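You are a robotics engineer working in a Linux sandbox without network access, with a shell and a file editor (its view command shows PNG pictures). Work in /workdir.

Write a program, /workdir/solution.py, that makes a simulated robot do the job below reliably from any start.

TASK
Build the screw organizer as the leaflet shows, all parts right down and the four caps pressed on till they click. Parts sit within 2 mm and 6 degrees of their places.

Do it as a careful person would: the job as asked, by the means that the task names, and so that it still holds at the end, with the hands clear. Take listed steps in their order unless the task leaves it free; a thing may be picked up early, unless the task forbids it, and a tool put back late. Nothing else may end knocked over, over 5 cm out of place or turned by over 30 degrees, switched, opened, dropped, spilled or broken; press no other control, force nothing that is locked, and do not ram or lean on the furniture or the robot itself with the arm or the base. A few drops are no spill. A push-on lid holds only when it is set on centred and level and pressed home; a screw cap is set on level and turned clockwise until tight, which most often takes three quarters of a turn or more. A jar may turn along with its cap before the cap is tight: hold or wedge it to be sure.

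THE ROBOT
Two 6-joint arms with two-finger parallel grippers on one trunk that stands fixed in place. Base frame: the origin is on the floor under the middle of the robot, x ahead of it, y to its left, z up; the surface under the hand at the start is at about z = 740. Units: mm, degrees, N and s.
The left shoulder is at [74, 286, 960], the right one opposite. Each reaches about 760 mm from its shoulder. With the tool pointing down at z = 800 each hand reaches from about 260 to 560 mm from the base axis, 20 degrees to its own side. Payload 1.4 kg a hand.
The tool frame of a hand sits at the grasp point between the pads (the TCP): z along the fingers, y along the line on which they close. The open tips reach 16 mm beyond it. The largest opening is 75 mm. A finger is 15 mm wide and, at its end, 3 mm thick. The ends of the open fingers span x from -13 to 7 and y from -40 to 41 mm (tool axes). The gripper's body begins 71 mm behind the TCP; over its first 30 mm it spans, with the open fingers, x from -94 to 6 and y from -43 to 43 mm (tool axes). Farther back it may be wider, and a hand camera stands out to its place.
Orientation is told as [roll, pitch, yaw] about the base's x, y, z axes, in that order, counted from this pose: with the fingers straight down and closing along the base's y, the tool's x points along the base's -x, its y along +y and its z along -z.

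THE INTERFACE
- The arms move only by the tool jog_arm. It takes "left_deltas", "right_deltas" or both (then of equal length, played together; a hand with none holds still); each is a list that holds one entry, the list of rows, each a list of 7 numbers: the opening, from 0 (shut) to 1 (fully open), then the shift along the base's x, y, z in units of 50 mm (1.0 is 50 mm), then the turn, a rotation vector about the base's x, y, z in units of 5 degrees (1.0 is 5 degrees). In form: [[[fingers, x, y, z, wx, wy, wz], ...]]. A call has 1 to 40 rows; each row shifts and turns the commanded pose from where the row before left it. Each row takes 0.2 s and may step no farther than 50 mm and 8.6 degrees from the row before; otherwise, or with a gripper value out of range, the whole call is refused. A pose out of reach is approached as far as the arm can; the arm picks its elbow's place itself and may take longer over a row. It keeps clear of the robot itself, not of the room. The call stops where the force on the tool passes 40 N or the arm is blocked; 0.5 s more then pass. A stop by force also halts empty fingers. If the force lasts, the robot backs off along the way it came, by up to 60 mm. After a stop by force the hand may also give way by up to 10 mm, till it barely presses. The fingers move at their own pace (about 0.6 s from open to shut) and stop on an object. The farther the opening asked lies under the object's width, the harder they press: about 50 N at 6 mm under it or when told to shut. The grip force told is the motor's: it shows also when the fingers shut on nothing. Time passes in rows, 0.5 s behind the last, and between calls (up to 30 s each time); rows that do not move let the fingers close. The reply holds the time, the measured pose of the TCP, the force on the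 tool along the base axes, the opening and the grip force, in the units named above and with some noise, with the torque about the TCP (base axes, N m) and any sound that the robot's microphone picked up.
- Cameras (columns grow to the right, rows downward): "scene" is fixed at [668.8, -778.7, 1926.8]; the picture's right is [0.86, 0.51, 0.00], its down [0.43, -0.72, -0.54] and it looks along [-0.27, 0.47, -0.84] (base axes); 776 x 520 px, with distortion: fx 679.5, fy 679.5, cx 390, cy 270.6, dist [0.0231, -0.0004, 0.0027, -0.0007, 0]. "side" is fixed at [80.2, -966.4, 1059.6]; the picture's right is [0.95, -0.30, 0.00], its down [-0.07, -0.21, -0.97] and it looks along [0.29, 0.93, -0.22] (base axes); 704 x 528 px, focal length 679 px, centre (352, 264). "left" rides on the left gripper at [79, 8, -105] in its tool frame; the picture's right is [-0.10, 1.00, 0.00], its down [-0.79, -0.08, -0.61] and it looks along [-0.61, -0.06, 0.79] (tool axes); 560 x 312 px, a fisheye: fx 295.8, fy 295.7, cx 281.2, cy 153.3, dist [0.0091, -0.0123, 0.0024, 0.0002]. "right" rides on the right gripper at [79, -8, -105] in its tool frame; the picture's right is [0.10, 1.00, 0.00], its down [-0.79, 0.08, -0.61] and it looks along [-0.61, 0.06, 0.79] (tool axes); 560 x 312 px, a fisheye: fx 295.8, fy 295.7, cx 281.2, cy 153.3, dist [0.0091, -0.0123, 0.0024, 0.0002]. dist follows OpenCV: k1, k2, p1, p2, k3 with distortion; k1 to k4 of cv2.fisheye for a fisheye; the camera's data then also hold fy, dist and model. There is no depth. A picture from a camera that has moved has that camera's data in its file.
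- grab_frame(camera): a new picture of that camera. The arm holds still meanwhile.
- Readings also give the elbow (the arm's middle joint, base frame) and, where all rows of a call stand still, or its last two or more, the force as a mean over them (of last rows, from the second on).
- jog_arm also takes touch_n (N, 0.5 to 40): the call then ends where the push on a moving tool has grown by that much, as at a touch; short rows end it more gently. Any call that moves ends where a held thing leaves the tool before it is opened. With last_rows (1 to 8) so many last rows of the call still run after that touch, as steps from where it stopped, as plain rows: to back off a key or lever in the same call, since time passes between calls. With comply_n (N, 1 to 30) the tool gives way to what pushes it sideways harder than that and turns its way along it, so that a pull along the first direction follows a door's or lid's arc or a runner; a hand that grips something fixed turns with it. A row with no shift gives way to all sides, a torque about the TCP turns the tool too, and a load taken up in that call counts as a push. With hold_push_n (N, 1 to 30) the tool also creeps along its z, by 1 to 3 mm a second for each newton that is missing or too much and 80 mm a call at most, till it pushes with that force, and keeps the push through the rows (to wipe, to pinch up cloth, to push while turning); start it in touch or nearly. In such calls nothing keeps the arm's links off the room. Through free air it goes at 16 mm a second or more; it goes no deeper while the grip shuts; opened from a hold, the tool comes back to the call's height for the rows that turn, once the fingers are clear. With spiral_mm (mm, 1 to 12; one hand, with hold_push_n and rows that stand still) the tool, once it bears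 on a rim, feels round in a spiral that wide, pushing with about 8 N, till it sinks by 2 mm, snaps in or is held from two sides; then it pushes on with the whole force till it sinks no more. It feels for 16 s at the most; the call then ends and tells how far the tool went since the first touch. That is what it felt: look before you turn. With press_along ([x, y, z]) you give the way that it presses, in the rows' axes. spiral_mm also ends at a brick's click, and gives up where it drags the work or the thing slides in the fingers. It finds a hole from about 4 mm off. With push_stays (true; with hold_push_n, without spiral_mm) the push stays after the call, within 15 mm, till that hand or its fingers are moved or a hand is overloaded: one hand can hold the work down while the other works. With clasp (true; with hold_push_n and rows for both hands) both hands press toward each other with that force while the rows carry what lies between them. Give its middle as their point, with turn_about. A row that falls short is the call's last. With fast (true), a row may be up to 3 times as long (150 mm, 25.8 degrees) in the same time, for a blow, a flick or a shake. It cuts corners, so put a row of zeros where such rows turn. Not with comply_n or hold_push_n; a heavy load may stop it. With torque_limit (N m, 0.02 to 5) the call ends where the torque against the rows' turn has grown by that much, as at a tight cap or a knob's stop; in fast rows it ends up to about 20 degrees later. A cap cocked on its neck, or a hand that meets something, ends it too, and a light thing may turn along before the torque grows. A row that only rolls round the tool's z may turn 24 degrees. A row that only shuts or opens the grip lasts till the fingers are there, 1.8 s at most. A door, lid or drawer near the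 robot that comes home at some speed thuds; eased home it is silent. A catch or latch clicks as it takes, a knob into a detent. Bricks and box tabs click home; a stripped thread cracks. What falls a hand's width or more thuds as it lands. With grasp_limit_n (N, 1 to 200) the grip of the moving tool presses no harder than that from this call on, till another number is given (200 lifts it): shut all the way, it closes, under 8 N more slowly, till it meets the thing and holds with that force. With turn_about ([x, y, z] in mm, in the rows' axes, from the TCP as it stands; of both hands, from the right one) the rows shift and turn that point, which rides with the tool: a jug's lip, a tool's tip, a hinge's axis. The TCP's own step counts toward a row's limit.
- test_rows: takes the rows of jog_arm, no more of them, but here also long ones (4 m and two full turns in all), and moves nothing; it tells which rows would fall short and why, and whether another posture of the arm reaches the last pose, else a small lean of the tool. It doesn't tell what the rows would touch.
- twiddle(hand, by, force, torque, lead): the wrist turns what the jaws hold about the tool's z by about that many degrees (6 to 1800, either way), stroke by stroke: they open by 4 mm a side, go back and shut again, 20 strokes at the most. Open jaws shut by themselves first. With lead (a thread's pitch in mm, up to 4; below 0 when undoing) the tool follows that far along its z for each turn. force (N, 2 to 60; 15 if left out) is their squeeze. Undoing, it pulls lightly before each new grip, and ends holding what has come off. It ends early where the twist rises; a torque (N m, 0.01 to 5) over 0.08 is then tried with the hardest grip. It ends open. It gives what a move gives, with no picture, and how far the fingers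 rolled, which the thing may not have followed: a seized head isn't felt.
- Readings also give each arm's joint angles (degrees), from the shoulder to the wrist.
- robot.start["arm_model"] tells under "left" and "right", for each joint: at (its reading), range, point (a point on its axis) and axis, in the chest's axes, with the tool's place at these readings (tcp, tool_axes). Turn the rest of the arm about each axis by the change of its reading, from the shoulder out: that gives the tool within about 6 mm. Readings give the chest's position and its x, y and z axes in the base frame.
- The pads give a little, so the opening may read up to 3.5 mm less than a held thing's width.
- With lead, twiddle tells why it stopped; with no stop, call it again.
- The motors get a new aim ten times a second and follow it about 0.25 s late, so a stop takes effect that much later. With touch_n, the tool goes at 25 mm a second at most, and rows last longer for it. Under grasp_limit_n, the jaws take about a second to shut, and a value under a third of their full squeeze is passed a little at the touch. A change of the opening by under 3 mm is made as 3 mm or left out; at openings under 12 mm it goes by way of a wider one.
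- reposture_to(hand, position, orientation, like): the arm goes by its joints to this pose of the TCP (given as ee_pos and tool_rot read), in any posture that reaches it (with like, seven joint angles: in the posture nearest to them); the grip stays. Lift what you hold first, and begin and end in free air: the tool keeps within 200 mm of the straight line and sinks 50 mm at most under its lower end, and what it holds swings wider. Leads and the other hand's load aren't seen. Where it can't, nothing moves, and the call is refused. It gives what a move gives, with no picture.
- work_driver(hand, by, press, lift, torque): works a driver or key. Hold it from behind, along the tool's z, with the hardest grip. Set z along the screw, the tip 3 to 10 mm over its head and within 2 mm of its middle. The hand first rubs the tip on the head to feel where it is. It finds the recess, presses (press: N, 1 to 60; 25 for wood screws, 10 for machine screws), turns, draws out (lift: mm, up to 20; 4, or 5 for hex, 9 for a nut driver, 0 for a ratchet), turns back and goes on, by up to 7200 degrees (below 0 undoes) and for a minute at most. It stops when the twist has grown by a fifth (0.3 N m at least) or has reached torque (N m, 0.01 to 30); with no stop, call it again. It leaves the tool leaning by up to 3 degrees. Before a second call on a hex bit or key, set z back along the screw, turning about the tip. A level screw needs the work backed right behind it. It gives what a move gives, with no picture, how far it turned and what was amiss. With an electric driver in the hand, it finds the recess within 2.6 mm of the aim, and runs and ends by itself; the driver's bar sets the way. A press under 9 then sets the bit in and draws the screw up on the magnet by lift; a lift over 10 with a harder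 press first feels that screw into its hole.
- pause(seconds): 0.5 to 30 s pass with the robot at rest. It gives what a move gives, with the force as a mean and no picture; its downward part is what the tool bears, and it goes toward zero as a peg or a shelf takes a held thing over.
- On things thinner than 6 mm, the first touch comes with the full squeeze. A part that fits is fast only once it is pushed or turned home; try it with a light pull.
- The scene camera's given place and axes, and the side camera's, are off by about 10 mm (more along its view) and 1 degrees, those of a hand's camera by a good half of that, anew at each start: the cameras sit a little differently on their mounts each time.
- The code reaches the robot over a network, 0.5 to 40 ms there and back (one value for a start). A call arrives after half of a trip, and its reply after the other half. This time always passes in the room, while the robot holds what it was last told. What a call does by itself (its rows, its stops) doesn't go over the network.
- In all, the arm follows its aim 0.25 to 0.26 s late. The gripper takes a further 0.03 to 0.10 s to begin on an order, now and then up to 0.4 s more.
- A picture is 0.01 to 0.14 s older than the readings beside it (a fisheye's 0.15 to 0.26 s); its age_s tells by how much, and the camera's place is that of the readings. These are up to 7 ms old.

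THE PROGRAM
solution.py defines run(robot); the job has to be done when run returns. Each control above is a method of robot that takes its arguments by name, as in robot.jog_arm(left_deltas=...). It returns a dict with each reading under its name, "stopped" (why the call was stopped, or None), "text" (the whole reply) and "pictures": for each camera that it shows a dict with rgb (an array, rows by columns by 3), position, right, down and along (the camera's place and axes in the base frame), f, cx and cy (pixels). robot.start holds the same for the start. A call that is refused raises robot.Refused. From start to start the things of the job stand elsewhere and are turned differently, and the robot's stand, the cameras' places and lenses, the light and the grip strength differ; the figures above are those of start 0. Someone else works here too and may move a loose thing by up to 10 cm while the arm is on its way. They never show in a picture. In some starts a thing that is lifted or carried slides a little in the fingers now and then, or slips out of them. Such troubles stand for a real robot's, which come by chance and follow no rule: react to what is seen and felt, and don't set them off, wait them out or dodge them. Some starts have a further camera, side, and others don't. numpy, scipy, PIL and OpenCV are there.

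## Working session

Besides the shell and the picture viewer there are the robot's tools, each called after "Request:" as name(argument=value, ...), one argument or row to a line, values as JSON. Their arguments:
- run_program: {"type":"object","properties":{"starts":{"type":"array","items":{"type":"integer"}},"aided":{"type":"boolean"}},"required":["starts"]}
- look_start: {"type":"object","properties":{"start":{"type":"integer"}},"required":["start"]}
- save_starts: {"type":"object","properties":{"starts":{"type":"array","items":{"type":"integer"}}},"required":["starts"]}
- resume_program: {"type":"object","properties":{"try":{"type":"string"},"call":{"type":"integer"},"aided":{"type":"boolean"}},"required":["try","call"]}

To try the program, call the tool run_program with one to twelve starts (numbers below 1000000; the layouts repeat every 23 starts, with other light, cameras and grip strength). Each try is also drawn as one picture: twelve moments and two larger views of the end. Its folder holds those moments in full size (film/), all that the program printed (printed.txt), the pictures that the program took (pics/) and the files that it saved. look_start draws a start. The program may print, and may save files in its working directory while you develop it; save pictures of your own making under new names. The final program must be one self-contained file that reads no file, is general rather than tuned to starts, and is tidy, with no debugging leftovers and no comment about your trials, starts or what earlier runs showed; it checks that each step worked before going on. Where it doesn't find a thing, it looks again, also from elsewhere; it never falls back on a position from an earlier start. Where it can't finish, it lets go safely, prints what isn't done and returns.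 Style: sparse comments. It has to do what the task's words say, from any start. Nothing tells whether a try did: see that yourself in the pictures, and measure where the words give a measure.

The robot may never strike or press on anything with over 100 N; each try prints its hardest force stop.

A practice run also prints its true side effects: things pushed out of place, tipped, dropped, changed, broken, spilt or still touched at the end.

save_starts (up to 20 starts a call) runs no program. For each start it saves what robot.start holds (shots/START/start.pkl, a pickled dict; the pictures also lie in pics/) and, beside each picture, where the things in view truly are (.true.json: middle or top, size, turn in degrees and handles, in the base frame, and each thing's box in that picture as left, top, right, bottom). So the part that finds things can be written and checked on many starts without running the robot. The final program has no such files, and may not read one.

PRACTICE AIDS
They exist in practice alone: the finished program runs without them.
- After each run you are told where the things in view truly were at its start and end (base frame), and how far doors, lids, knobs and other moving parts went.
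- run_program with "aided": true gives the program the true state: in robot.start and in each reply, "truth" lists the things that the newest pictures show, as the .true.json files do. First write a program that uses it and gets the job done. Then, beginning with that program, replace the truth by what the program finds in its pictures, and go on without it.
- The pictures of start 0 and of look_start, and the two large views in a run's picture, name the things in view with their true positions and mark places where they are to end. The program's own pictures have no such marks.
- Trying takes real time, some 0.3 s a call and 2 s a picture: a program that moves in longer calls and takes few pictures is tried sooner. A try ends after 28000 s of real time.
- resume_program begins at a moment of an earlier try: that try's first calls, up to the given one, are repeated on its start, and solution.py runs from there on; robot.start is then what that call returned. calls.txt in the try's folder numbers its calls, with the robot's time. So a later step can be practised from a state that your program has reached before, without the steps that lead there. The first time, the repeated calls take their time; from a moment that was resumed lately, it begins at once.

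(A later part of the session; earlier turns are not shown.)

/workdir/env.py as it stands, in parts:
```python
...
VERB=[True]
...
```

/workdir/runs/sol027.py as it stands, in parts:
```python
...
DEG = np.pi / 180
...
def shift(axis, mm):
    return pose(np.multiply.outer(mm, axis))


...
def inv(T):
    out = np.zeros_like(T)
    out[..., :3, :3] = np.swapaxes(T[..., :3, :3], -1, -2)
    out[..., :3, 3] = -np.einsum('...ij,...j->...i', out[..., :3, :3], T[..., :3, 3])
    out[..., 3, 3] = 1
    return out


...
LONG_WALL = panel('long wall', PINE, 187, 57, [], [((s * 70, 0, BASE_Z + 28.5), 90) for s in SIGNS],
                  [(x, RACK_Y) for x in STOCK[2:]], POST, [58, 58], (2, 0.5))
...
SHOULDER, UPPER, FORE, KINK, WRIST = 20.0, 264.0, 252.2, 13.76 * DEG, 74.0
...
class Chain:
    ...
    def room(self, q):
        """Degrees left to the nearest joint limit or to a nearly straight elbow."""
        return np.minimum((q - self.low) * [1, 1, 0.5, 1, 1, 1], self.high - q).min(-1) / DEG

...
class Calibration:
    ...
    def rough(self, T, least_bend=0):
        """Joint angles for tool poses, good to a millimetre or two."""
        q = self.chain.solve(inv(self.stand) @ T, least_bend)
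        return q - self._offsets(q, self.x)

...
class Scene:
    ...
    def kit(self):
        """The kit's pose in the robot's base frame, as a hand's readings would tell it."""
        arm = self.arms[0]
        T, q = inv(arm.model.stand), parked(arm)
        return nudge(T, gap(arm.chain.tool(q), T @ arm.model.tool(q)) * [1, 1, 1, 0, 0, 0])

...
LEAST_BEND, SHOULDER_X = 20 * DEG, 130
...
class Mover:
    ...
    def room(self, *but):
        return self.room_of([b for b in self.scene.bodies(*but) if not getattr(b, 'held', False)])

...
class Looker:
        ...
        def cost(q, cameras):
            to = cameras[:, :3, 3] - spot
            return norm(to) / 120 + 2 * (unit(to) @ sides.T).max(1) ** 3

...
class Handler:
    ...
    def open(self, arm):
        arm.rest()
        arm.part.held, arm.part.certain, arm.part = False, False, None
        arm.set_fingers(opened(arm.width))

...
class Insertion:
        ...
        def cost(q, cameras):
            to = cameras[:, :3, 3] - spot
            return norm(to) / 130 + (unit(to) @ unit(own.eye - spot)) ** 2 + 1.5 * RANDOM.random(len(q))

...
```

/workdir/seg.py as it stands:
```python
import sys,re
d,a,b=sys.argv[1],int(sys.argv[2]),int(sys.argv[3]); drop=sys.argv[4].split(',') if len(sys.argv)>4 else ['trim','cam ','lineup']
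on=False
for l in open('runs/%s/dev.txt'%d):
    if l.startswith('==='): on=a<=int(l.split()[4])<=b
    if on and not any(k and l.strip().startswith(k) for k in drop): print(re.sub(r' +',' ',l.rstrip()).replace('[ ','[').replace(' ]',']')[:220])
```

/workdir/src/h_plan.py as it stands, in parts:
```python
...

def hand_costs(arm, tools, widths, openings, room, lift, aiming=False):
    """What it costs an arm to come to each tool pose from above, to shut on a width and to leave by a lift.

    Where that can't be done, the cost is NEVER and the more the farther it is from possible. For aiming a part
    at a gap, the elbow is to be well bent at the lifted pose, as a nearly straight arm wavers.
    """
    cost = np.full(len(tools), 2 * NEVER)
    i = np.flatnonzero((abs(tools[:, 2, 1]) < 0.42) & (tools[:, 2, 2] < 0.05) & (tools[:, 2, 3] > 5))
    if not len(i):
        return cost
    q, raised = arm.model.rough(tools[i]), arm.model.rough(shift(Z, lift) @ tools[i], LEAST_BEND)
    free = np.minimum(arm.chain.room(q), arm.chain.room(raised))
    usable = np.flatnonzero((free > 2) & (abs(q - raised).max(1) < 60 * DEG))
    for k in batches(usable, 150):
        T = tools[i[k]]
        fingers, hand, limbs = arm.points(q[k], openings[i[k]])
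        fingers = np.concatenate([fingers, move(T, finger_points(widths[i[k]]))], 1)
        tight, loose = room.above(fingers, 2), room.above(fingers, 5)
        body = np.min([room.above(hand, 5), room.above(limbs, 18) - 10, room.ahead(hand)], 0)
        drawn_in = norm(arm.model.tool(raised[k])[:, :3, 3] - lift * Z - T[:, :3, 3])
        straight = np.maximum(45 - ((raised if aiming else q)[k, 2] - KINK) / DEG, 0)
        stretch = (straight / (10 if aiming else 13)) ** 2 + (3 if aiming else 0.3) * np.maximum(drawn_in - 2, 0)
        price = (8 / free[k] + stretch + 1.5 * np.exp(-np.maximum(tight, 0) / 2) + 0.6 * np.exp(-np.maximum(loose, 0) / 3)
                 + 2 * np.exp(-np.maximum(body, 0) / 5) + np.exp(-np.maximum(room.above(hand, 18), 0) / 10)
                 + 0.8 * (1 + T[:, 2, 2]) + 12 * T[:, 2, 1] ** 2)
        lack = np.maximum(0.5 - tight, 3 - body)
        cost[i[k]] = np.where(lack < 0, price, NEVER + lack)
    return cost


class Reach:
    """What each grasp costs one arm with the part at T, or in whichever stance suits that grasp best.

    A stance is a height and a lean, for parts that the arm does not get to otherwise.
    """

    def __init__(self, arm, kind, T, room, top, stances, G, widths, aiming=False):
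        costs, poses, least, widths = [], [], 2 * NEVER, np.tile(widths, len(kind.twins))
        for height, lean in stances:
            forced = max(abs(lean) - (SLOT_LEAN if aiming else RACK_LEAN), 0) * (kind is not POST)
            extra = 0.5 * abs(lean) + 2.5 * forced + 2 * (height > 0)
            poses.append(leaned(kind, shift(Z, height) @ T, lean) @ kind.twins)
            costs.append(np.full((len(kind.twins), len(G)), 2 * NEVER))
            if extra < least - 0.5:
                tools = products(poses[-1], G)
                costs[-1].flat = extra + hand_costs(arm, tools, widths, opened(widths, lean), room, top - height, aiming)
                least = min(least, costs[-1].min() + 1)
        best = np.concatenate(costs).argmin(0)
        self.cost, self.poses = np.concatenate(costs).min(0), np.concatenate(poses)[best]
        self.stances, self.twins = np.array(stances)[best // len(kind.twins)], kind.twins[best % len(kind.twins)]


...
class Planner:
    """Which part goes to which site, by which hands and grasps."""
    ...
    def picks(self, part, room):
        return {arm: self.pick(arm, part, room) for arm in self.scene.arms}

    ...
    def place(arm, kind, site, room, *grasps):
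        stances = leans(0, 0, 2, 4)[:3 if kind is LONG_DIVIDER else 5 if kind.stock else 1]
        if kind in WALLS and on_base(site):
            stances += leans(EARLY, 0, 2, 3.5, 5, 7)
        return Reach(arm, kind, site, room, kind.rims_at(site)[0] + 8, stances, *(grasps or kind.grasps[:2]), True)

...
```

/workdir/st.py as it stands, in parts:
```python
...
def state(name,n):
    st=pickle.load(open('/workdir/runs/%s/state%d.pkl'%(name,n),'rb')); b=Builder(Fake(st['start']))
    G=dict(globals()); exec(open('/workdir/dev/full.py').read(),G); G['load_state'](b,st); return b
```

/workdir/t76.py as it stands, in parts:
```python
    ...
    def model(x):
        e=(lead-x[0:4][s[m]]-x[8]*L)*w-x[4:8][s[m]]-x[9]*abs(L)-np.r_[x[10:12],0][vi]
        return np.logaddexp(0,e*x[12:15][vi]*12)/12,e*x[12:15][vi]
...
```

```bash
cd /workdir; python seg.py 027_start181 562 674 "trim,cam ,lineup,travel,sight" | cut -c1-190 | head -150
```

```text
=== step 8 call 562 t 866.4 real 2934 cpu 203
kit [-0.27 0.47 -0. 0. -0. -0.05] q 0.82 n 831
costs long wall [[18.1], [24.6]] [[0, 0]]
holds long wall 19.8 [('left', [-12.0, 0.0, -20.0], [0.26, 0.0, 0.97]), ('right', [12.0, -0.0, 20.0], [0.26, -0.0, -0.97])]
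 line left [-0.98 -0.7 -0.66]
 line left [-0.18 -0.53 -0.2]
 line left [1.65 0.25 1.33]
 closed 5.2 6.0 [0.27 0. 1.23 0. 0.02 0.]
 line left [0.31 -0.21 1.55]
 regrip [-0.2 0.11 0.02 -0.02 -0.49 0.43] q 0.78 n 101 grip [0.07 0.11 1.25 -0.02 -0.47 0.43]
holds long wall 19.2 [('left', [-12.0, -0.0, -22.0], [0.27, 0.0, 0.96]), ('right', [12.0, 0.0, 20.0], [0.26, -0.0, -0.97])]
 meet [0.74 1.4 0.29 0.04 0.14 -0.09] q 0.75 n 75
 line right [0.47 -0.96 1.2]
 meet [-0.03 0.02 0.07 0.18 -0.13 0.05] q 0.73 n 72
 line right [-0.32 -0.58 3.1]
 closed 5.2 6.0 [0.41 0. 0.24 0. 0.16 -0.]
 line left [-0.89 0.03 1.08]
 regrip [-0.09 0.05 -0.12 0.09 -0.33 -0.32] q 0.62 n 33 grip [0.32 0.05 0.13 0.09 -0.17 -0.32]
holds long wall 6.5 [('right', [12.0, 0.0, 21.0], [0.26, -0.0, -0.97])]
 STANCE long wall [0. -4.] 11.5 bend 20.0
 watcher [1.12 1.5 1.75] 21 own 2.62
 regrip [0.52 -0.4 -0.61 0.08 -0.1 -0.03] q 0.67 n 68 grip [0.84 -0.35 -0.48 0.18 -0.27 -0.35]
 bundle [0.65 0.77 0.74] [0.07 -1.08 -0.69 -0.51 -0.3 -0.6] [0.28 0.28 -0.28 -0.14 0.3 -0.4] [0.44 -0.02 -0.09 -0.34 0.11 -0.38]
 line right [1.03 -0.64 1.97]
 bundle [0.69 0.75 0.75] [0.1 -1.39 -1.15 0.41 -0.28 -0.66] [0.16 -0.01 -0.2 0.16 0.11 -0.16] [0.38 -0.25 -0.15 -0.29 0.09 -0.46]
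 bundle [0.7 0.74 0.76] [-1.89 -0.99 -1.37 0.14 0.04 -0.46] [0.31 0.2 -0.11 -0.05 0.32 -0.12] [0.45 -0.16 -0.06 -0.26 0.04 -0.56]
 line right [-0.44 -1.93 -0.3]
 bundle [0.69 0.74 0.77] [-1.15 -1.17 -0.88 0.55 -0.09 -0.63] [0.19 -0.02 -0.2 0.19 0.12 -0.05] [0.47 -0.19 -0.06 -0.21 0.05 -0.52]
 bundle [0.7 0.73 0.76] [-1.47 -1.3 -1.06 0.41 -0.2 -0.6] [0.24 0.06 -0.18 0.08 0.23 0.18] [0.4 -0.32 -0.15 -0.23 0.05 -0.31]
 bundle [0.65 0.75 0.76] [-1.5 -1.52 -0.99 0.69 -0.22 -0.54] [0.23 0.09 -0.18 0.05 0.2 -0.07] [0.45 -0.26 -0.13 -0.24 0.05 -0.1]
 bundle [0.7 0.76 0.75] [-1.36 -0.55 -0.04 0.7 0.18 -0.29] [0.23 0.08 -0.17 0.07 0.17 -0.2] [0.5 -0.15 -0.06 -0.24 0.02 -0.26]
 bundle [0.77 0.75 0.76] [-1.02 -0.49 -0.66 0.56 0.15 -0.36] [0.17 0.09 -0.18 -0. 0.07 -0.06] [0.52 -0.1 -0.05 -0.3 0.11 -0.7]
 DIP long wall 0 0 felt 3.9 seen 3.2 [0.59 0.36 -3.15] [0. 0.]
 watcher [0.95 1.09 1.18 1.31] 40 own 2.61
 regrip [0.52 0.56 -0.75 -1.3 -0.66 -0.01] q 0.77 n 104 grip [-0.45 0.02 -1.36 -0.74 -0.52 -0.37]
 bundle [0.77 0.65 0.83] [-0.35 -0.33 -1.28 -0.83 -0.62 -0.37] [-0.01 0.09 -0. -0.17 0.04 -0.35] [0.25 -0.04 0.05 -0.18 -0.08 -0.17]
 line right [3.74 -0.81 7.01]
 bundle [0.41 0.57 0.84] [-1.08 -0.52 -1.38 -0.52 0.72 -0.48] [0.21 -0.18 0.12 0.21 0.11 0.11] [0.18 -0.04 0.03 -0.23 -0.15 -0.1]
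 regrip [-0.76 -0.04 -6.3 -0.58 -0.34 -0.23] q 0.76 n 75 grip [-1.28 -0.02 -7.77 -1.41 -0.96 -0.6]
 bundle [0.76 0.63 0.84] [-1.42 -0.52 -7.88 -1.51 -1.39 -0.54] [0.26 -0.1 0.1 0.12 0.16 -0.27] [0.18 -0.03 0.02 -0.24 -0.15 -0.1]
 line right [1.48 -1.27 7.22]
 bundle [0.21 0.43 0.82] [-1.22 0.02 -8.79 -1.27 -0.75 -0.78] [-0.43 -0.04 0.02 0.03 -0.57 0.19] [0.05 0.24 0.01 -0.33 -0.14 -0.36]
 regrip [-10.91 -3.11 7.55 3.19 -0.24 1.48] q 0.67 n 67 grip [-12.73 -3.04 -0.75 1.69 -1.63 0.9]
 bundle [0.68 0.58 0.83] [-12.09 -2.91 0.76 0.52 -0.97 0.37] [-0.34 -0.01 0.01 0.03 -0.56 0.18] [0.08 0.15 -0.04 -0.34 -0.12 -0.44]
TROUBLE the long wall has slid in the hand
 line right [-0.88 0.59 -0.72]
kit [-0.29 0.46 -0. -0. -0. -0.07] q 0.81 n 781
=== step 8 call 644 t 988.6 real 3306 cpu 230
kit [-0.31 0.47 -0. -0. -0. -0.08] q 0.81 n 781
holds long wall 9.6 [('right', [23.0, 0.0, 25.0], [0.28, -0.0, -0.96])]
 STANCE long wall [42. -5.] 14.6 bend 22.0
 watcher [1.03 1.31 1.64] 22 own 2.63
 regrip [5.67 4.5 -1.97 -0.34 0.07 -1.83] q 0.77 n 98 grip [-6.7 1.33 -1.5 0.17 -0.9 -1.46]
 bundle [0.78 0.79 0.52] [-5.24 0.76 -1.36 0.28 -0.72 -1.31] [-0.01 0.42 -0.09 -0.52 -0.04 0.14] [-0.01 0.09 0.02 -0.1 -0.2 -0.22]
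 line right [-0.44 -0.45 -1.46]
 bundle [0.79 0.77 0.46] [-5.16 0.53 -1.95 -0.07 0.81 -1.17] [0.12 0.5 -0.11 -0.58 0.13 0.2] [0.16 0.2 0.04 -0.07 0.12 -0.55]
 bundle [0.82 0.77 0.48] [-4.74 0.64 -1.99 0.01 1.04 -1.38] [0.13 0.53 -0.11 -0.59 0.02 -0.03] [0.03 0.18 0.06 -0.07 0.01 -0.44]
 bundle [0.82 0.78 0.49] [-4.44 0.53 -2.37 -0.28 0.78 -1.49] [0.16 0.58 -0.09 -0.71 -0. 0.19] [0.1 0.07 0.04 -0. 0.07 -0.76]
 bundle [0.8 0.76 0.6] [-4.86 1.15 -2.09 -0.07 1.43 -1.26] [0.25 0.5 -0.08 -0.61 0.08 0.12] [0.11 0.09 0.01 0.06 0.05 -0.38]
 DIP long wall 0 0 felt 5.0 seen 6.3 [0.11 0.9 -6.29] [0. 0.]
 watcher [0.87 1.04 1.18 1.35] 40 own 2.68
 regrip [2.17 -2.06 -0.7 -0.04 -1.19 0.49] q 0.72 n 76 grip [-2.26 -0.53 -2.37 -0.11 0.24 -0.77]
 bundle [0.7 0.67 0.72] [-1.81 -0.87 -2.43 -0.34 0.23 -0.8] [-0.14 0.31 -0.29 -0.24 -0.16 -0.32] [-0.1 -0.22 -0.06 -0.31 0.2 -0.34]
TROUBLE the long wall has slid in the hand
 line right [-0.65 0.76 -0.55]
kit [-0.34 0.45 -0. 0. -0. -0.05] q 0.80 n 787
=== step 8 call 674 t 1026.8 real 3413 cpu 237
kit [-0.35 0.49 -0. 0. -0. -0.06] q 0.80 n 787
holds long wall 6.5 [('right', [14.0, 0.0, 19.0], [0.25, -0.0, -0.97])]
 STANCE long wall [0. -4.] 11.5 bend 17.0
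 watcher [1.31 1.52 1.78] 21 own 2.71
 regrip [-10.26 0.94 -1.5 -2.52 -0.51 -1.06] q 0.51 n 61 grip [-12. 0.4 -3.86 -2.86 -0.3 -1.86]
 bundle [0.43 0.76 0.77] [-11.91 -0.16 -3.07 -1.63 0.19 -1.48] [0.04 0.64 -0.12 -0.77 -0.01 1.38] [0.01 0.12 -0.03 -0.35 -0.09 -0.33]
 regrip [-0.57 0.44 -0.06 2.99 -0.33 0.89] q 0.61 n 42 grip [-12.57 0.84 -3.92 0.14 -0.6 -0.98]
 bundle [0.69 0.75 0.79] [-12.03 0.58 -4.39 0.37 0.61 -0.99] [0.08 0.43 -0.13 -0.51 0.02 1.12] [0.01 0.12 -0.02 -0.36 -0.1 -0.36]
 line right [0.53 -1.4 0.99]
 bundle [0.79 0.73 0.71] [-11.73 0.46 -3.35 -0.05 0.82 -1.38] [0.16 0.39 -0.1 -0.47 0.1 0.81] [0. 0.28 -0.03 -0.5 -0.07 -0.4]
 bundle [0.82 0.73 0.72] [-11.46 0.74 -3.48 -0.12 0.79 -1.44] [0.18 0.38 -0.09 -0.46 0.13 0.75] [0.05 0.25 -0.03 -0.48 0.05 -0.33]
 bundle [0.8 0.72 0.71] [-11.13 0.58 -3.06 -0.07 0.88 -1.41] [0.16 0.37 -0.09 -0.46 0.12 0.99] [0.1 0.28 -0.01 -0.45 0.11 -0.37]
 bundle [0.81 0.73 0.68] [-10.77 0.94 -3.36 -0.13 1.09 -1.54] [0.17 0.28 -0.06 -0.34 0.12 0.66] [-0.01 0.25 0.06 -0.57 -0.03 -0.91]
 bundle [0.8 0.7 0.68] [-10.37 0.67 -3.51 -0. 0.44 -1.4] [0.22 0.38 -0.08 -0.46 0.14 0.5] [-0.03 0.37 0.11 -0.59 -0.13 -0.58]
 bundle [0.81 0.71 0.68] [-10.3 0.72 -2.94 0.03 0.65 -1.35] [0.31 0.32 -0.06 -0.39 0.26 0.78] [0.08 0.36 0.04 -0.55 -0.02 -0.46]
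 bundle [0.76 0.69 0.72] [-10.4 0.93 -2.49 -0.23 1.62 -1.45] [0.45 0.17 -0.03 -0.18 0.47 0.05] [0.1 0.21 -0.03 -0.57 0.02 -0.66]
 DIP long wall 0 0 felt 2.9 seen 5.0 [0.69 0.3 -5.01] [0. 0.]
 watcher [0.89 1.13 1.28 1.4] 40 own 2.64
 regrip [-0.22 -0.55 -1.29 -0.35 -1.42 0.35] q 0.75 n 108 grip [-10.14 0.86 -3.31 -0.56 0.2 -1.1]
 bundle [0.75 0.67 0.78] [-10.29 0.37 -3.34 -0.71 0.11 -1.11] [0.33 0.14 0.02 -0.22 0.37 0.55] [0.15 0.11 -0.09 -0.5 -0.02 -0.49]
 line right [0.36 -1.25 1.32]
 bundle [0.74 0.71 0.77] [-11.07 0.19 -3.7 -0.61 0.29 -1.01] [0.28 0.19 -0.02 -0.26 0.33 0.47] [0.11 0.14 -0.07 -0.47 0.06 -0.56]
 bundle [0.73 0.71 0.77] [-11.3 0.4 -3.69 -1.11 0.13 -1.1] [0.32 0.29 -0.04 -0.39 0.37 0.52] [0.09 0.19 -0.01 -0.46 0.04 -0.57]
 bundle [0.72 0.64 0.79] [-11.04 -0.11 -4.02 -0.24 0.28 -0.87] [0.36 0.15 0. -0.22 0.47 0.29] [0.07 0.23 -0. -0.49 -0.22 -0.78]
 line right [-4.19 -1.02 -7.04]
 bundle [0.77 0.71 0.74] [-10.22 0.72 -3.53 -0.67 0.27 -1.23] [0.32 0.36 -0.06 -0.48 0.38 0.41] [0.1 0.09 -0.09 -0.43 0.02 -0.62]
 bundle [0.76 0.71 0.76] [-10.91 0.39 -3.22 -0.45 0.22 -1.15] [0.27 0.34 -0.07 -0.44 0.29 0.42] [0.17 0.09 -0.12 -0.44 -0.07 -0.28]
 bundle [0.71 0.7 0.78] [-10.91 0.26 -3.66 -0.63 0.12 -1.13] [0.19 0.23 -0.05 -0.32 0.29 0.57] [0.09 0.33 -0.03 -0.83 -0.05 -0.84]
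 DIP long wall 1 0 felt 0.2 seen -0.2 [-0.4 2.14 0.16] [0. 0.]
 bundle [0.73 0.69 0.77] [-11.52 0.32 -4.11 -0.57 0.25 -1.06] [0.15 0.28 -0.07 -0.38 0.21 0.18] [0.1 1.04 0.02 -2.3 -0.05 -0.94]
 DIP long wall 1 0 felt -0.6 seen -1.1 [0.59 2.4 1.13] [0. 0.]
 line right [1.8 -1.78 2.29]
 bundle [0.74 0.68 0.75] [-10.89 0.73 -3.33 -0.6 0.33 -1.19] [0.32 0.34 -0.08 -0.45 0.38 0.28] [0.05 0.12 -0.01 -0.56 -0.14 -0.3]
 bundle [0.75 0.71 0.75] [-9.88 0.7 -3.11 -0.74 0.2 -1.18] [0.3 0.37 -0.1 -0.46 0.3 0.64] [-0.01 -0. -0.06 -0.47 -0.05 -0.52]
 bundle [0.77 0.71 0.76] [-10.29 0.41 -3.25 -0.35 0.1 -1.15] [0.28 0.36 -0.1 -0.44 0.26 0.47] [0.01 0. -0.07 -0.39 -0.13 -0.53]
 bundle [0.74 0.69 0.75] [-10.57 0.25 -3.25 -0.5 0.17 -1.03] [0.24 0.41 -0.11 -0.52 0.2 0.45] [-0.04 0.04 -0.02 -0.42 -0.08 -0.68]
 bundle [0.74 0.72 0.76] [-10.53 0.48 -3.37 -0.68 0.24 -1.1] [0.27 0.38 -0.1 -0.46 0.22 0.39] [-0.02 0.06 -0.06 -0.41 -0.06 -0.42]
 bundle [0.76 0.72 0.77] [-10.16 0.48 -3.54 -0.33 0.54 -1.12] [0.32 0.37 -0.1 -0.46 0.32 0.46] [-0.05 -0.01 -0.08 -0.42 0.04 -0.63]
 bundle [0.74 0.68 0.78] [-10.28 0.57 -3.72 -0.44 0.22 -1.08] [0.27 0.32 -0.07 -0.41 0.32 0.04] [-0.03 0.6 -0. -1.35 -0.04 -0.29]
 DIP long wall 1 1 felt -0.5 seen -0.3 [0.84 0.46 0.3] [-0.21 0.02]
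 bundle [0.73 0.66 0.78] [-10.24 0.51 -3.89 -0.35 0.2 -1.02] [0.14 0.32 -0.09 -0.41 0.09 0.57] [0.11 1.51 -0. -3.08 0.18 -0.3]
 DIP long wall 1 1 felt -0.2 seen -0.8 [2.53 0.86 0.77] [-0.21 0.02]
 line right [-0.97 0.99 -3.09]
 bundle [0.75 0.71 0.77] [-10.36 0.16 -3.03 -0.54 0.32 -1.08] [0.36 0.37 -0.1 -0.45 0.39 0.49] [0.01 0.27 -0.04 -0.5 -0.06 -0.33]
 bundle [0.77 0.71 0.74] [-10.48 0.44 -3.85 -0.48 0.29 -1.16] [0.33 0.37 -0.09 -0.47 0.4 0.47] [0.02 0.16 -0.11 -0.45 -0.06 -0.34]
 bundle [0.73 0.7 0.77] [-10.75 0.49 -3.51 -0.68 0.08 -1.12] [0.31 0.31 -0.07 -0.4 0.39 0.39] [-0.03 0.25 -0.09 -0.55 -0.12 -0.31]
 DIP long wall 1 2 felt -0.2 seen 0.4 [-0.05 -0.05 -0.42] [-0.21 0.02]
 bundle [0.72 0.7 0.78] [-10.5 0.62 -4.08 -0.7 0.25 -1.16] [0.29 0.32 -0.09 -0.4 0.35 0.25] [-0.04 0.23 -0.12 -0.61 -0.1 -0.31]
 DIP long wall 1 2 felt 1.9 seen 0.3 [0.32 0.09 -0.26] [-0.21 0.02]
 watcher [0.95 1.09 1.18 1.25] 40 own 2.25
 regrip [5.44 -0.36 2.38 0.11 -0.22 0.07] q 0.75 n 149 grip [-4.98 0.81 -1.63 -0.59 0.04 -1.08]
 bundle [0.75 0.76 0.75] [-5.06 0.33 -1.55 -0.9 0.14 -1.14] [0.2 0.36 -0.04 -0.45 0.16 0.05] [-0.07 0.22 -0.2 -0.26 -0.02 -0.58]
 line right [3.46 -0.63 3.84]
 bundle [0.63 0.58 0.81] [-3.33 -1.07 -0.94 -1.1 -1.91 -0.17] [-1.73 -0.43 0.03 0.4 -2.15 1.82] [-0.39 0.54 0.05 -0.26 -0.2 -0.87]
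 line right [-2.16 0.61 -0.75]
 bundle [0.74 0.74 0.79] [-2.28 -0.67 -0.56 -1.66 -2.58 -0.31] [1.75 0.19 0.12 -0.18 2.04 -0.5] [-0.24 0.35 -0.09 -0.22 -0.13 -0.46]
 line right [1.47 0.34 -4.97]
 bundle [0.71 0.71 0.8] [-3.36 -1.14 0.91 0.49 -1.94 0.09] [0.23 -0.01 -0.03 0.01 0.03 -0.62] [-0.19 0.63 -0.01 -0.28 -0.02 -0.48]
 line right [-4.14 -1.14 -3.94]
 bundle [0.74 0.64 0.82] [-0.6 0.11 -0.63 -1.59 -2.16 -0.44] [1.47 0.42 0.07 -0.58 1.91 -0.47] [-0.12 0.51 -0.11 -0.26 -0.03 -0.28]
 bundle [0.77 0.76 0.83] [-0.17 -0.25 -0.99 -0.98 -2.56 -0.35] [0.17 0.28 0. -0.32 0.12 0.88] [-0.13 0.53 -0.13 -0.32 -0.05 -0.07]
 line right [1.61 -1.12 0.94]
 bundle [0.77 0.77 0.83] [-0.58 -0.53 -1.81 -0.35 -2.1 -0.17] [0.52 -0.19 0.08 0.27 0.5 -0.1] [-0.1 0.53 -0.14 -0.34 -0.02 -0.17]
 bundle [0.76 0.69 0.82] [-1.01 -0.51 -1.4 -0.79 -2.4 -0.25] [-0.25 -0.23 0.06 0.34 -0.59 0.58] [0.12 0.8 -0.09 -0.8 -0.03 -0.07]
 DIP long wall 1 3 felt -0.1 seen 1.2 [-1.55 2.48 -1.23] [-0.06 -0.35]
 bundle [0.76 0.73 0.82] [-1.1 -0.69 -1.36 -0.64 -2.3 -0.27] [-0.24 -0.16 0.04 0.21 -0.54 0.44] [0.18 0.93 -0.06 -1.17 0. -0.08]
 DIP long wall 1 3 felt 1.2 seen 1.3 [-1.23 2.49 -1.27] [-0.06 -0.35]
 bundle [0.79 0.74 0.82] [0.13 0.64 -1.12 -0.98 -2.26 -0.35] [-0.36 0.03 0.04 0.02 -0.73 0.66] [0.11 0.53 -0.06 -0.36 -0.06 -0.05]
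 line right [2.41 -0.76 8.1]
 bundle [0.76 0.77 0.78] [0.69 -0.06 -1.13 -0.9 -3.07 -0.58] [0.45 0.6 -0.04 -0.7 0.28 -0.26] [0.11 0.35 -0.12 -0.32 -0.08 -0.07]
 line right [2.98 1.25 10.14]
 bundle [0.74 0.77 0.81] [-1.1 -0.89 -1.24 -1.08 -3.17 -0.22] [0.36 0.44 -0.03 -0.51 0.23 -0.22] [0.01 0.47 -0.04 -0.24 -0.09 -0.09]
 line right [5.06 -0.49 12.74]
 bundle [0.73 0.77 0.81] [-1.44 -0.8 -0.84 -1.21 -3.37 -0.26] [0.46 0.39 -0.03 -0.41 0.33 -0.3] [0.03 0.47 -0.07 -0.28 -0.16 -0.03]
 line right [5.68 -0.42 13.82]
 bundle [0.74 0.77 0.8] [-0.88 -0.5 -1.1 -1.26 -3.55 -0.28] [0.46 0.39 -0.03 -0.42 0.36 -0.41] [-0.06 0.44 -0.1 -0.31 0.11 -0.34]
 line right [3.5 0.09 9.64]
 bundle [0.74 0.78 0.8] [-1.38 -0.84 -0.99 -1.33 -3.65 -0.17] [0.4 0.62 -0.06 -0.77 0.33 0.03] [0.04 0.49 -0.06 -0.28 -0.14 -0.12]
 bundle [0.74 0.78 0.8] [-1.27 -0.78 -1.24 -1.31 -3.64 -0.2] [0.42 0.59 -0.06 -0.71 0.36 0.12] [-0.01 0.49 -0.06 -0.25 -0.11 -0.12]
 DIP long wall 1 4 felt -10.2 seen -10.6 [-0.68 -2.04 10.55] [-0.06 -0.35]
 bundle [0.73 0.71 0.78] [0.2 -0.87 -1.4 -0.2 -6.43 -0.27] [0.38 0.56 -0.06 -0.61 0.16 -0.16] [0.02 0.42 -0.13 -0.34 -0.1 -0.2]
TROUBLE the long wall has slid in the hand
 line right [-4.58 -0.54 -5.44]
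```

```bash
cd /workdir; cat t105.py; cat st.py; grep -h "STANCE" runs/027_start*/dev.txt | sort | awk '{k=$2" "$3; print}' | grep -v "post\|cross" | sort | uniq -c | sort -k3 | head -70
```

```text
"""best stance per arm for the far long wall after a further shift of the kit"""
from st import *
VERB[0]=False
for name,n,dx,dy in [a.split(':') for a in sys.argv[1:]]:
    b=state('026_start'+name,int(n)); sc=b.scene; kind=LONG_WALL
    for a in sc.arms: a.model.kit=a.model.kit@pose([-float(dx),float(dy),0])
    print('##',name,'kit',sc.kit[:3,3])
    site=kind.sites[1]; walls=[p for p in sc.parts if p.kind is kind]; room=b.mover.room(*walls)
    G,widths,weak=kind.grasps
    for arm in sc.arms:
        r=b.planner.place(arm,kind,site,room); c=r.cost+weak
        for st in np.unique(r.stances[c<c.min()+3],axis=0):
            k=np.flatnonzero((r.stances==st).all(1)); j=k[c[k].argmin()]; tool=r.poses[j]@G[j]; t=inv(site)@tool
            print(' ',arm.hand[0],st,'%.1f+%.1f'%(r.cost[j],weak[j]),'bend %.0f'%((arm.model.rough(shift(Z,66-st[0])@tool)[2]-KINK)/DEG),'x%.0f z%.0f t%.0f'%(t[0,3],t[2,3]-st[0],np.degrees(np.arctan2(t[0,2],-t[2,2]))),'u' if t[2,0]>0 else 'd')
    print('  picks',[{a.hand[0]:round(float((r.cost+weak).min()),1) for a,r in b.planner.picks(p,b.mover.room(p)).items()} for p in walls])
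from env import *
def state(name,n):
    st=pickle.load(open('/workdir/runs/%s/state%d.pkl'%(name,n),'rb')); b=Builder(Fake(st['start']))
    G=dict(globals()); exec(open('/workdir/dev/full.py').read(),G); G['load_state'](b,st); return b
      1  STANCE cap [0 0] 0.7 bend 65.0
      1  STANCE cap [0 0] 0.7 bend 80.0
      1  STANCE cap [0 0] 1.1 bend 36.0
      1  STANCE cap [0 0] 1.4 bend 103.0
      1  STANCE cap [0 0] 1.7 bend 0.0
      1  STANCE cap [0 0] 1.9 bend -0.0
      1  STANCE cap [0 0] 2.3 bend 36.0
      1  STANCE cap [0 0] 2.4 bend 41.0
      1  STANCE cap [0 0] 3.2 bend 93.0
      1  STANCE cap [0 0] 3.8 bend 106.0
      1  STANCE long divider [0 0] 0.4 bend 28.0
      1  STANCE long divider [0 0] 0.4 bend 71.0
      1  STANCE long divider [0 0] 0.5 bend 0.0
      1  STANCE long divider [0 0] 0.5 bend 19.0
      1  STANCE long divider [0 0] 0.5 bend 35.0
      1  STANCE long divider [0 0] 0.6 bend -0.0
      1  STANCE long divider [0 0] 0.6 bend 43.0
      1  STANCE long divider [0 0] 0.6 bend 44.0
      1  STANCE long divider [0 0] 0.6 bend 45.0
      1  STANCE long divider [0 0] 0.7 bend 43.0
      1  STANCE long divider [0 0] 0.7 bend 44.0
      1  STANCE long divider [0 0] 0.8 bend 33.0
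      1  STANCE long divider [0 0] 0.8 bend 40.0
      1  STANCE long divider [0 0] 0.9 bend 41.0
      1  STANCE long divider [0 0] 1.3 bend 0.0
      1  STANCE long divider [0 0] 1.3 bend 38.0
      1  STANCE long divider [0 0] 1.6 bend -0.0
      1  STANCE long divider [0 0] 1.9 bend 38.0
      1  STANCE long divider [0 0] 2.2 bend 43.0
      1  STANCE long divider [0 0] 2.7 bend 72.0
      1  STANCE long divider [0 0] 2.8 bend 49.0
      1  STANCE long divider [0 0] 3.9 bend -0.0
      1  STANCE long wall [ 0. -4.] 11.5 bend 17.0
      1  STANCE long wall [ 0. -4.] 11.5 bend 20.0
      1  STANCE long wall [ 0. -4.] 7.5 bend 23.0
      1  STANCE long wall [42.  -3.5] 5.1 bend 38.0
      1  STANCE long wall [42.  -3.5] 5.2 bend 37.0
      1  STANCE long wall [42.  -3.5] 8.1 bend 26.0
      1  STANCE long wall [42.  -3.5] 8.7 bend 30.0
      1  STANCE long wall [42.  -3.5] 9.7 bend 22.0
      1  STANCE long wall [42.  0.] 3.4 bend 37.0
      1  STANCE long wall [42.  0.] 4.3 bend -0.0
      1  STANCE long wall [42.  0.] 7.0 bend 40.0
      1  STANCE long wall [42.  0.] 7.4 bend -0.0
      1  STANCE long wall [42. -2.] 4.1 bend 38.0
      1  STANCE long wall [42. -2.] 4.4 bend 37.0
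      1  STANCE long wall [42. -5.] 13.2 bend 24.0
      1  STANCE long wall [42. -5.] 14.6 bend 22.0
```

```bash
cd /workdir; cat env.py; cat > t106.py <<'E'
"""far-wall choice for different prices of a straight arm"""
import sys,re
from st import *
import env
VERB[0]=False
src=open('src/h_plan.py').read()
fn=src[src.index('def hand_costs'):src.index('class Reach')]
G_=Planner.place.__globals__
for a in sys.argv[2:]:
    name,n=a.split(':')
    for scale in sys.argv[1].split(','):
        exec(fn.replace('(10 if aiming','(%s if aiming'%scale),G_)
        b=state('027_start'+name,int(n)); sc=b.scene; kind=LONG_WALL
        site=kind.sites[1]; walls=[p for p in sc.parts if p.kind is kind]; room=b.mover.room(*walls)
        G,widths,weak=kind.grasps
        print('##',name,scale,'kit',sc.kit[:3,3].round(), end=' ')
        for arm in sc.arms:
            r=b.planner.place(arm,kind,site,room); c=r.cost+weak
            j=c.argmin(); st=r.stances[j]; tool=r.poses[j]@G[j]; t=inv(site)@tool
            print(' |',arm.hand[0],st,'%.1f+%.1f'%(r.cost[j],weak[j]),'bend %.0f'%((arm.model.rough(shift(Z,66-st[0])@tool,LEAST_BEND)[2]-KINK)/DEG),'x%.0f z%.0f t%.0f'%(t[0,3],t[2,3]-st[0],np.degrees(np.arctan2(t[0,2],-t[2,2]))),end='')
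        print('  picks',[{a.hand[0]:round(float((r.cost+weak).min()),1) for a,r in b.planner.picks(p,b.mover.room(p)).items()} for p in walls])
E
grep "=== step 8" runs/027_start{168,171,183,191,194,180,176}/dev.txt | cut -c1-70; time python t106.py 10,7,5.5 181:562 171:488 168:582 191:575 194:587 183:608
```

```text
import os; os.environ['OMP_NUM_THREADS']='1'; os.environ['OPENBLAS_NUM_THREADS']='1'
import time,glob,sys
from tools import *
for f in sorted(glob.glob('/workdir/src/*.py')): exec(compile(open(f).read(),f,'exec'))
np.set_printoptions(precision=2,suppress=True,linewidth=170)
def kitc(s):
    t=truth(s); w=[o['centre'] for o in t if 'wall' in o['name'] or 'divider' in o['name']]
    C={0:(395,-120),9:(395,30),14:(395,30),17:(395,-20),2:(445,30),8:(445,30),3:(445,-70),6:(445,-70),11:(445,-20),13:(445,-20),21:(445,-120),7:(545,-220),10:(545,-220),20:(545,-220),22:(545,-120)}
    return np.array(C.get(s%23,(495,30)),float)
def kitT(s): return pose([*kitc(s),740])
def overlay(v,B,k=2,others=[],im=None):
    if im is None: im=cv2.resize(np.clip(v.smooth*1.3,0,255).astype(np.uint8),None,fx=k,fy=k,interpolation=cv2.INTER_CUBIC)
    o=Outline(v,B,others,v.eye,2,1.5)
    t,w=o.match(np.zeros(6),0.8)
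    for u,ww in zip(o.pixels,w):
        cv2.circle(im,tuple(np.round(((u+.5)*k-.5)*16).astype(int)),8,(0,255,0) if ww>.5 else (255,0,255),-1,cv2.LINE_AA,4)
    return im
def rp(f):
    p=json.load(open(f[:-4]+'.json')); p['rgb']=cv2.imread(f)[...,::-1].copy(); return p
class Fake:
    Refused=RuntimeError
    def __init__(s,start): s.start=start
class Replay:
    Refused=RuntimeError
    def __init__(s,folder,check=True):
        s.start,s.calls=load_calls(folder); s.n=0; s.t=0
    def __getattr__(s,name):
        def call(**kw):
            n,k,r=s.calls[s.n]; s.n+=1
            assert n==name,(n,name,s.n)
            if isinstance(r,Exception): raise r
            r=dict(r); s.t=r.get('time_s',s.t)
            if r.get('pictures'): r['pictures']={k:{**p,'rgb':cv2.imdecode(p['rgb'],1)} for k,p in r['pictures'].items()}
            return r
        return call
VERB=[True]
def note(*a):
    if VERB[0]: print(*a)
SOLIDS={k.name:k.solid for k in ORDER}; SOLIDS.update({'F%d'%s:FINGER_SEEN[s] for s in SIGNS}); SOLIDS['P']=PALM; SOLIDS.update({'L%d'%i:s for i,s in enumerate(LINKS)})
KINDS={k.name:k for k in ORDER}
class Rec:
    def __init__(s,folder):
        folder='/workdir/runs/'+folder; s.start,s.calls=load_calls(folder); s.fits=pickle.load(open(folder+'/fits.pkl','rb'))
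    def view(s,d):
        p=s.calls[d['call']][2]['pictures'][d['name']]; v=View({**p,'rgb':cv2.imdecode(p['rgb'],1)})
        v.T=d['T']; v.cast=d['cast']; v.robot=[Body(SOLIDS[n],T) for n,T in d['robot']]; return v
    def get(s,f): return [s.view(d) for d in f['views']], KIT+[Body(SOLIDS[n],T) for n,T in f['others']]
    def show(s,f,T=None,k=2,crop=None):
        views,others=s.get(f); ims=[]
        for v in views:
            b=Body(SOLIDS[f['kind']],f['fit'] if T is None else T); im=overlay(v,[b],k,others)
            if crop:
                c=v.project(b.T[:3,3][None])[0]; x,y=np.clip(c-np.array(crop)/2,0,v.size-crop).astype(int); im=im[y*k:(y+crop[1])*k,x*k:(x+crop[0])*k]
            ims.append(im)
        return ims
runs/027_start168/dev.txt:=== step 8 call 582 t 923.7 real 3219 cpu 25
runs/027_start168/dev.txt:=== step 8 call 596 t 955.1 real 3292 cpu 26
runs/027_start168/dev.txt:=== step 8 call 618 t 1011.8 real 3429 cpu 2
runs/027_start171/dev.txt:=== step 8 call 488 t 725.1 real 2572 cpu 16
runs/027_start183/dev.txt:=== step 8 call 608 t 1067.3 real 3671 cpu 3
runs/027_start191/dev.txt:=== step 8 call 575 t 915.0 real 3203 cpu 27
runs/027_start194/dev.txt:=== step 8 call 587 t 877.9 real 3024 cpu 15
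runs/027_start194/dev.txt:=== step 8 call 604 t 927.1 real 3156 cpu 17
runs/027_start180/dev.txt:=== step 8 call 386 t 587.2 real 2124 cpu 15
runs/027_start176/dev.txt:=== step 8 call 554 t 879.1 real 3030 cpu 27
## 181 10 kit [ 506. -209.  734.]  | l [42.  0.] 5.5+1.7 bend 32 x89 z21 t-82 | r [ 0. -4.] 11.5+0.1 bend 20 x12 z20 t15  picks [{'l': 0.6, 'r': 3.2}, {'l': 6.2, 'r': 21.6}]
## 181 7 kit [ 506. -209.  734.]  | l [42.  -3.5] 6.8+1.7 bend 36 x89 z21 t-83 | r [42. -5.] 15.4+0.5 bend 28 x-48 z-21 t0  picks [{'l': 0.6, 'r': 3.2}, {'l': 6.2, 'r': 21.6}]
## 181 5.5 kit [ 506. -209.  734.]  | l [42.  -3.5] 7.7+1.7 bend 36 x89 z21 t-83 | r [42. -7.] 18.8+0.1 bend 35 x12 z20 t23  picks [{'l': 0.6, 'r': 3.2}, {'l': 6.2, 'r': 21.6}]
## 171 10 kit [ 508. -200.  742.]  | l [42.  0.] 6.7+1.8 bend 39 x91 z10 t-75 | r [ 0. -4.] 6.7+0.1 bend 30 x12 z20 t15  picks [{'l': 0.6, 'r': 2.6}, {'l': 3.3, 'r': 20.4}]
## 171 7 kit [ 508. -200.  742.]  | l [42.  0.] 7.0+1.5 bend 45 x84 z20 t-82 | r [ 0. -4.] 8.9+0.1 bend 31 x10 z26 t23  picks [{'l': 0.6, 'r': 2.6}, {'l': 3.3, 'r': 20.4}]
## 171 5.5 kit [ 508. -200.  742.]  | l [42.  0.] 7.0+1.5 bend 45 x84 z20 t-82 | r [ 0. -4.] 11.4+0.1 bend 31 x10 z26 t23  picks [{'l': 0.6, 'r': 2.6}, {'l': 3.3, 'r': 20.4}]
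## 168 10 kit [ 499. -207.  733.]  | l [42.  0.] 5.5+1.7 bend 31 x89 z21 t-83 | r [ 0. -4.] 7.9+0.1 bend 27 x10 z26 t23  picks [{'l': 0.6, 'r': 2.7}, {'l': 6.4, 'r': 21.3}]
## 168 7 kit [ 499. -207.  733.]  | l [42.  -3.5] 6.9+1.7 bend 36 x89 z21 t-83 | r [ 0. -4.] 11.1+0.1 bend 27 x10 z26 t23  picks [{'l': 0.6, 'r': 2.7}, {'l': 6.4, 'r': 21.3}]
## 168 5.5 kit [ 499. -207.  733.]  | l [42.  -3.5] 7.9+1.7 bend 36 x89 z21 t-83 | r [42. -5.] 14.5+0.1 bend 32 x12 z20 t23  picks [{'l': 0.6, 'r': 2.7}, {'l': 6.4, 'r': 21.3}]
## 191 10 kit [ 496. -210.  735.]  | l [42.  0.] 4.7+1.7 bend 34 x89 z21 t-83 | r [42.  -3.5] 9.9+0.1 bend 30 x12 z20 t23  picks [{'l': 0.8, 'r': 2.8}, {'l': 5.8, 'r': 20.4}]
## 191 7 kit [ 496. -210.  735.]  | l [42. -2.] 5.8+1.7 bend 37 x89 z21 t-83 | r [42.  -3.5] 11.8+0.5 bend 31 x-48 z-21 t-0  picks [{'l': 0.8, 'r': 2.8}, {'l': 5.8, 'r': 20.4}]
## 191 5.5 kit [ 496. -210.  735.]  | l [42.  -3.5] 6.5+1.7 bend 39 x89 z21 t-83 | r [42.  -3.5] 14.2+0.5 bend 31 x-48 z-21 t-0  picks [{'l': 0.8, 'r': 2.8}, {'l': 5.8, 'r': 20.4}]
## 194 10 kit [ 515. -203.  741.]  | l [42.  0.] 4.8+1.5 bend 39 x84 z20 t-82 | r [ 0. -4.] 7.5+0.1 bend 28 x10 z26 t23  picks [{'l': 0.7, 'r': 2.6}, {'l': 4.5, 'r': 21.2}]
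## 194 7 kit [ 515. -203.  741.]  | l [42.  0.] 4.8+1.7 bend 41 x89 z21 t-83 | r [ 0. -4.] 10.4+0.1 bend 28 x10 z26 t23  picks [{'l': 0.7, 'r': 2.6}, {'l': 4.5, 'r': 21.2}]
## 194 5.5 kit [ 515. -203.  741.]  | l [42.  0.] 5.0+1.7 bend 41 x89 z21 t-83 | r [42. -5.] 13.7+0.1 bend 33 x12 z20 t23  picks [{'l': 0.7, 'r': 2.6}, {'l': 4.5, 'r': 21.2}]
## 183 10 kit [ 497. -112.  740.]  | l [42.  0.] 3.1+0.4 bend 46 x42 z22 t-75 | r [42. -2.] 4.6+0.2 bend 38 x-28 z25 t45  picks [{'l': 0.4, 'r': 7.0}, {'l': 3.3, 'r': 1035.9}]
## 183 7 kit [ 497. -112.  740.]  | l [42.  0.] 3.1+0.4 bend 46 x42 z22 t-75 | r [42.  -3.5] 5.2+0.1 bend 40 x-16 z25 t38  picks [{'l': 0.4, 'r': 7.0}, {'l': 3.3, 'r': 1035.9}]
## 183 5.5 kit [ 497. -112.  740.]  | l [42.  0.] 3.1+0.4 bend 46 x42 z22 t-75 | r [42.  -3.5] 5.3+0.2 bend 41 x-28 z25 t45  picks [{'l': 0.4, 'r': 7.0}, {'l': 3.3, 'r': 1035.9}]
real	1m13.565s
user	1m11.318s
sys	0m0.818s
```

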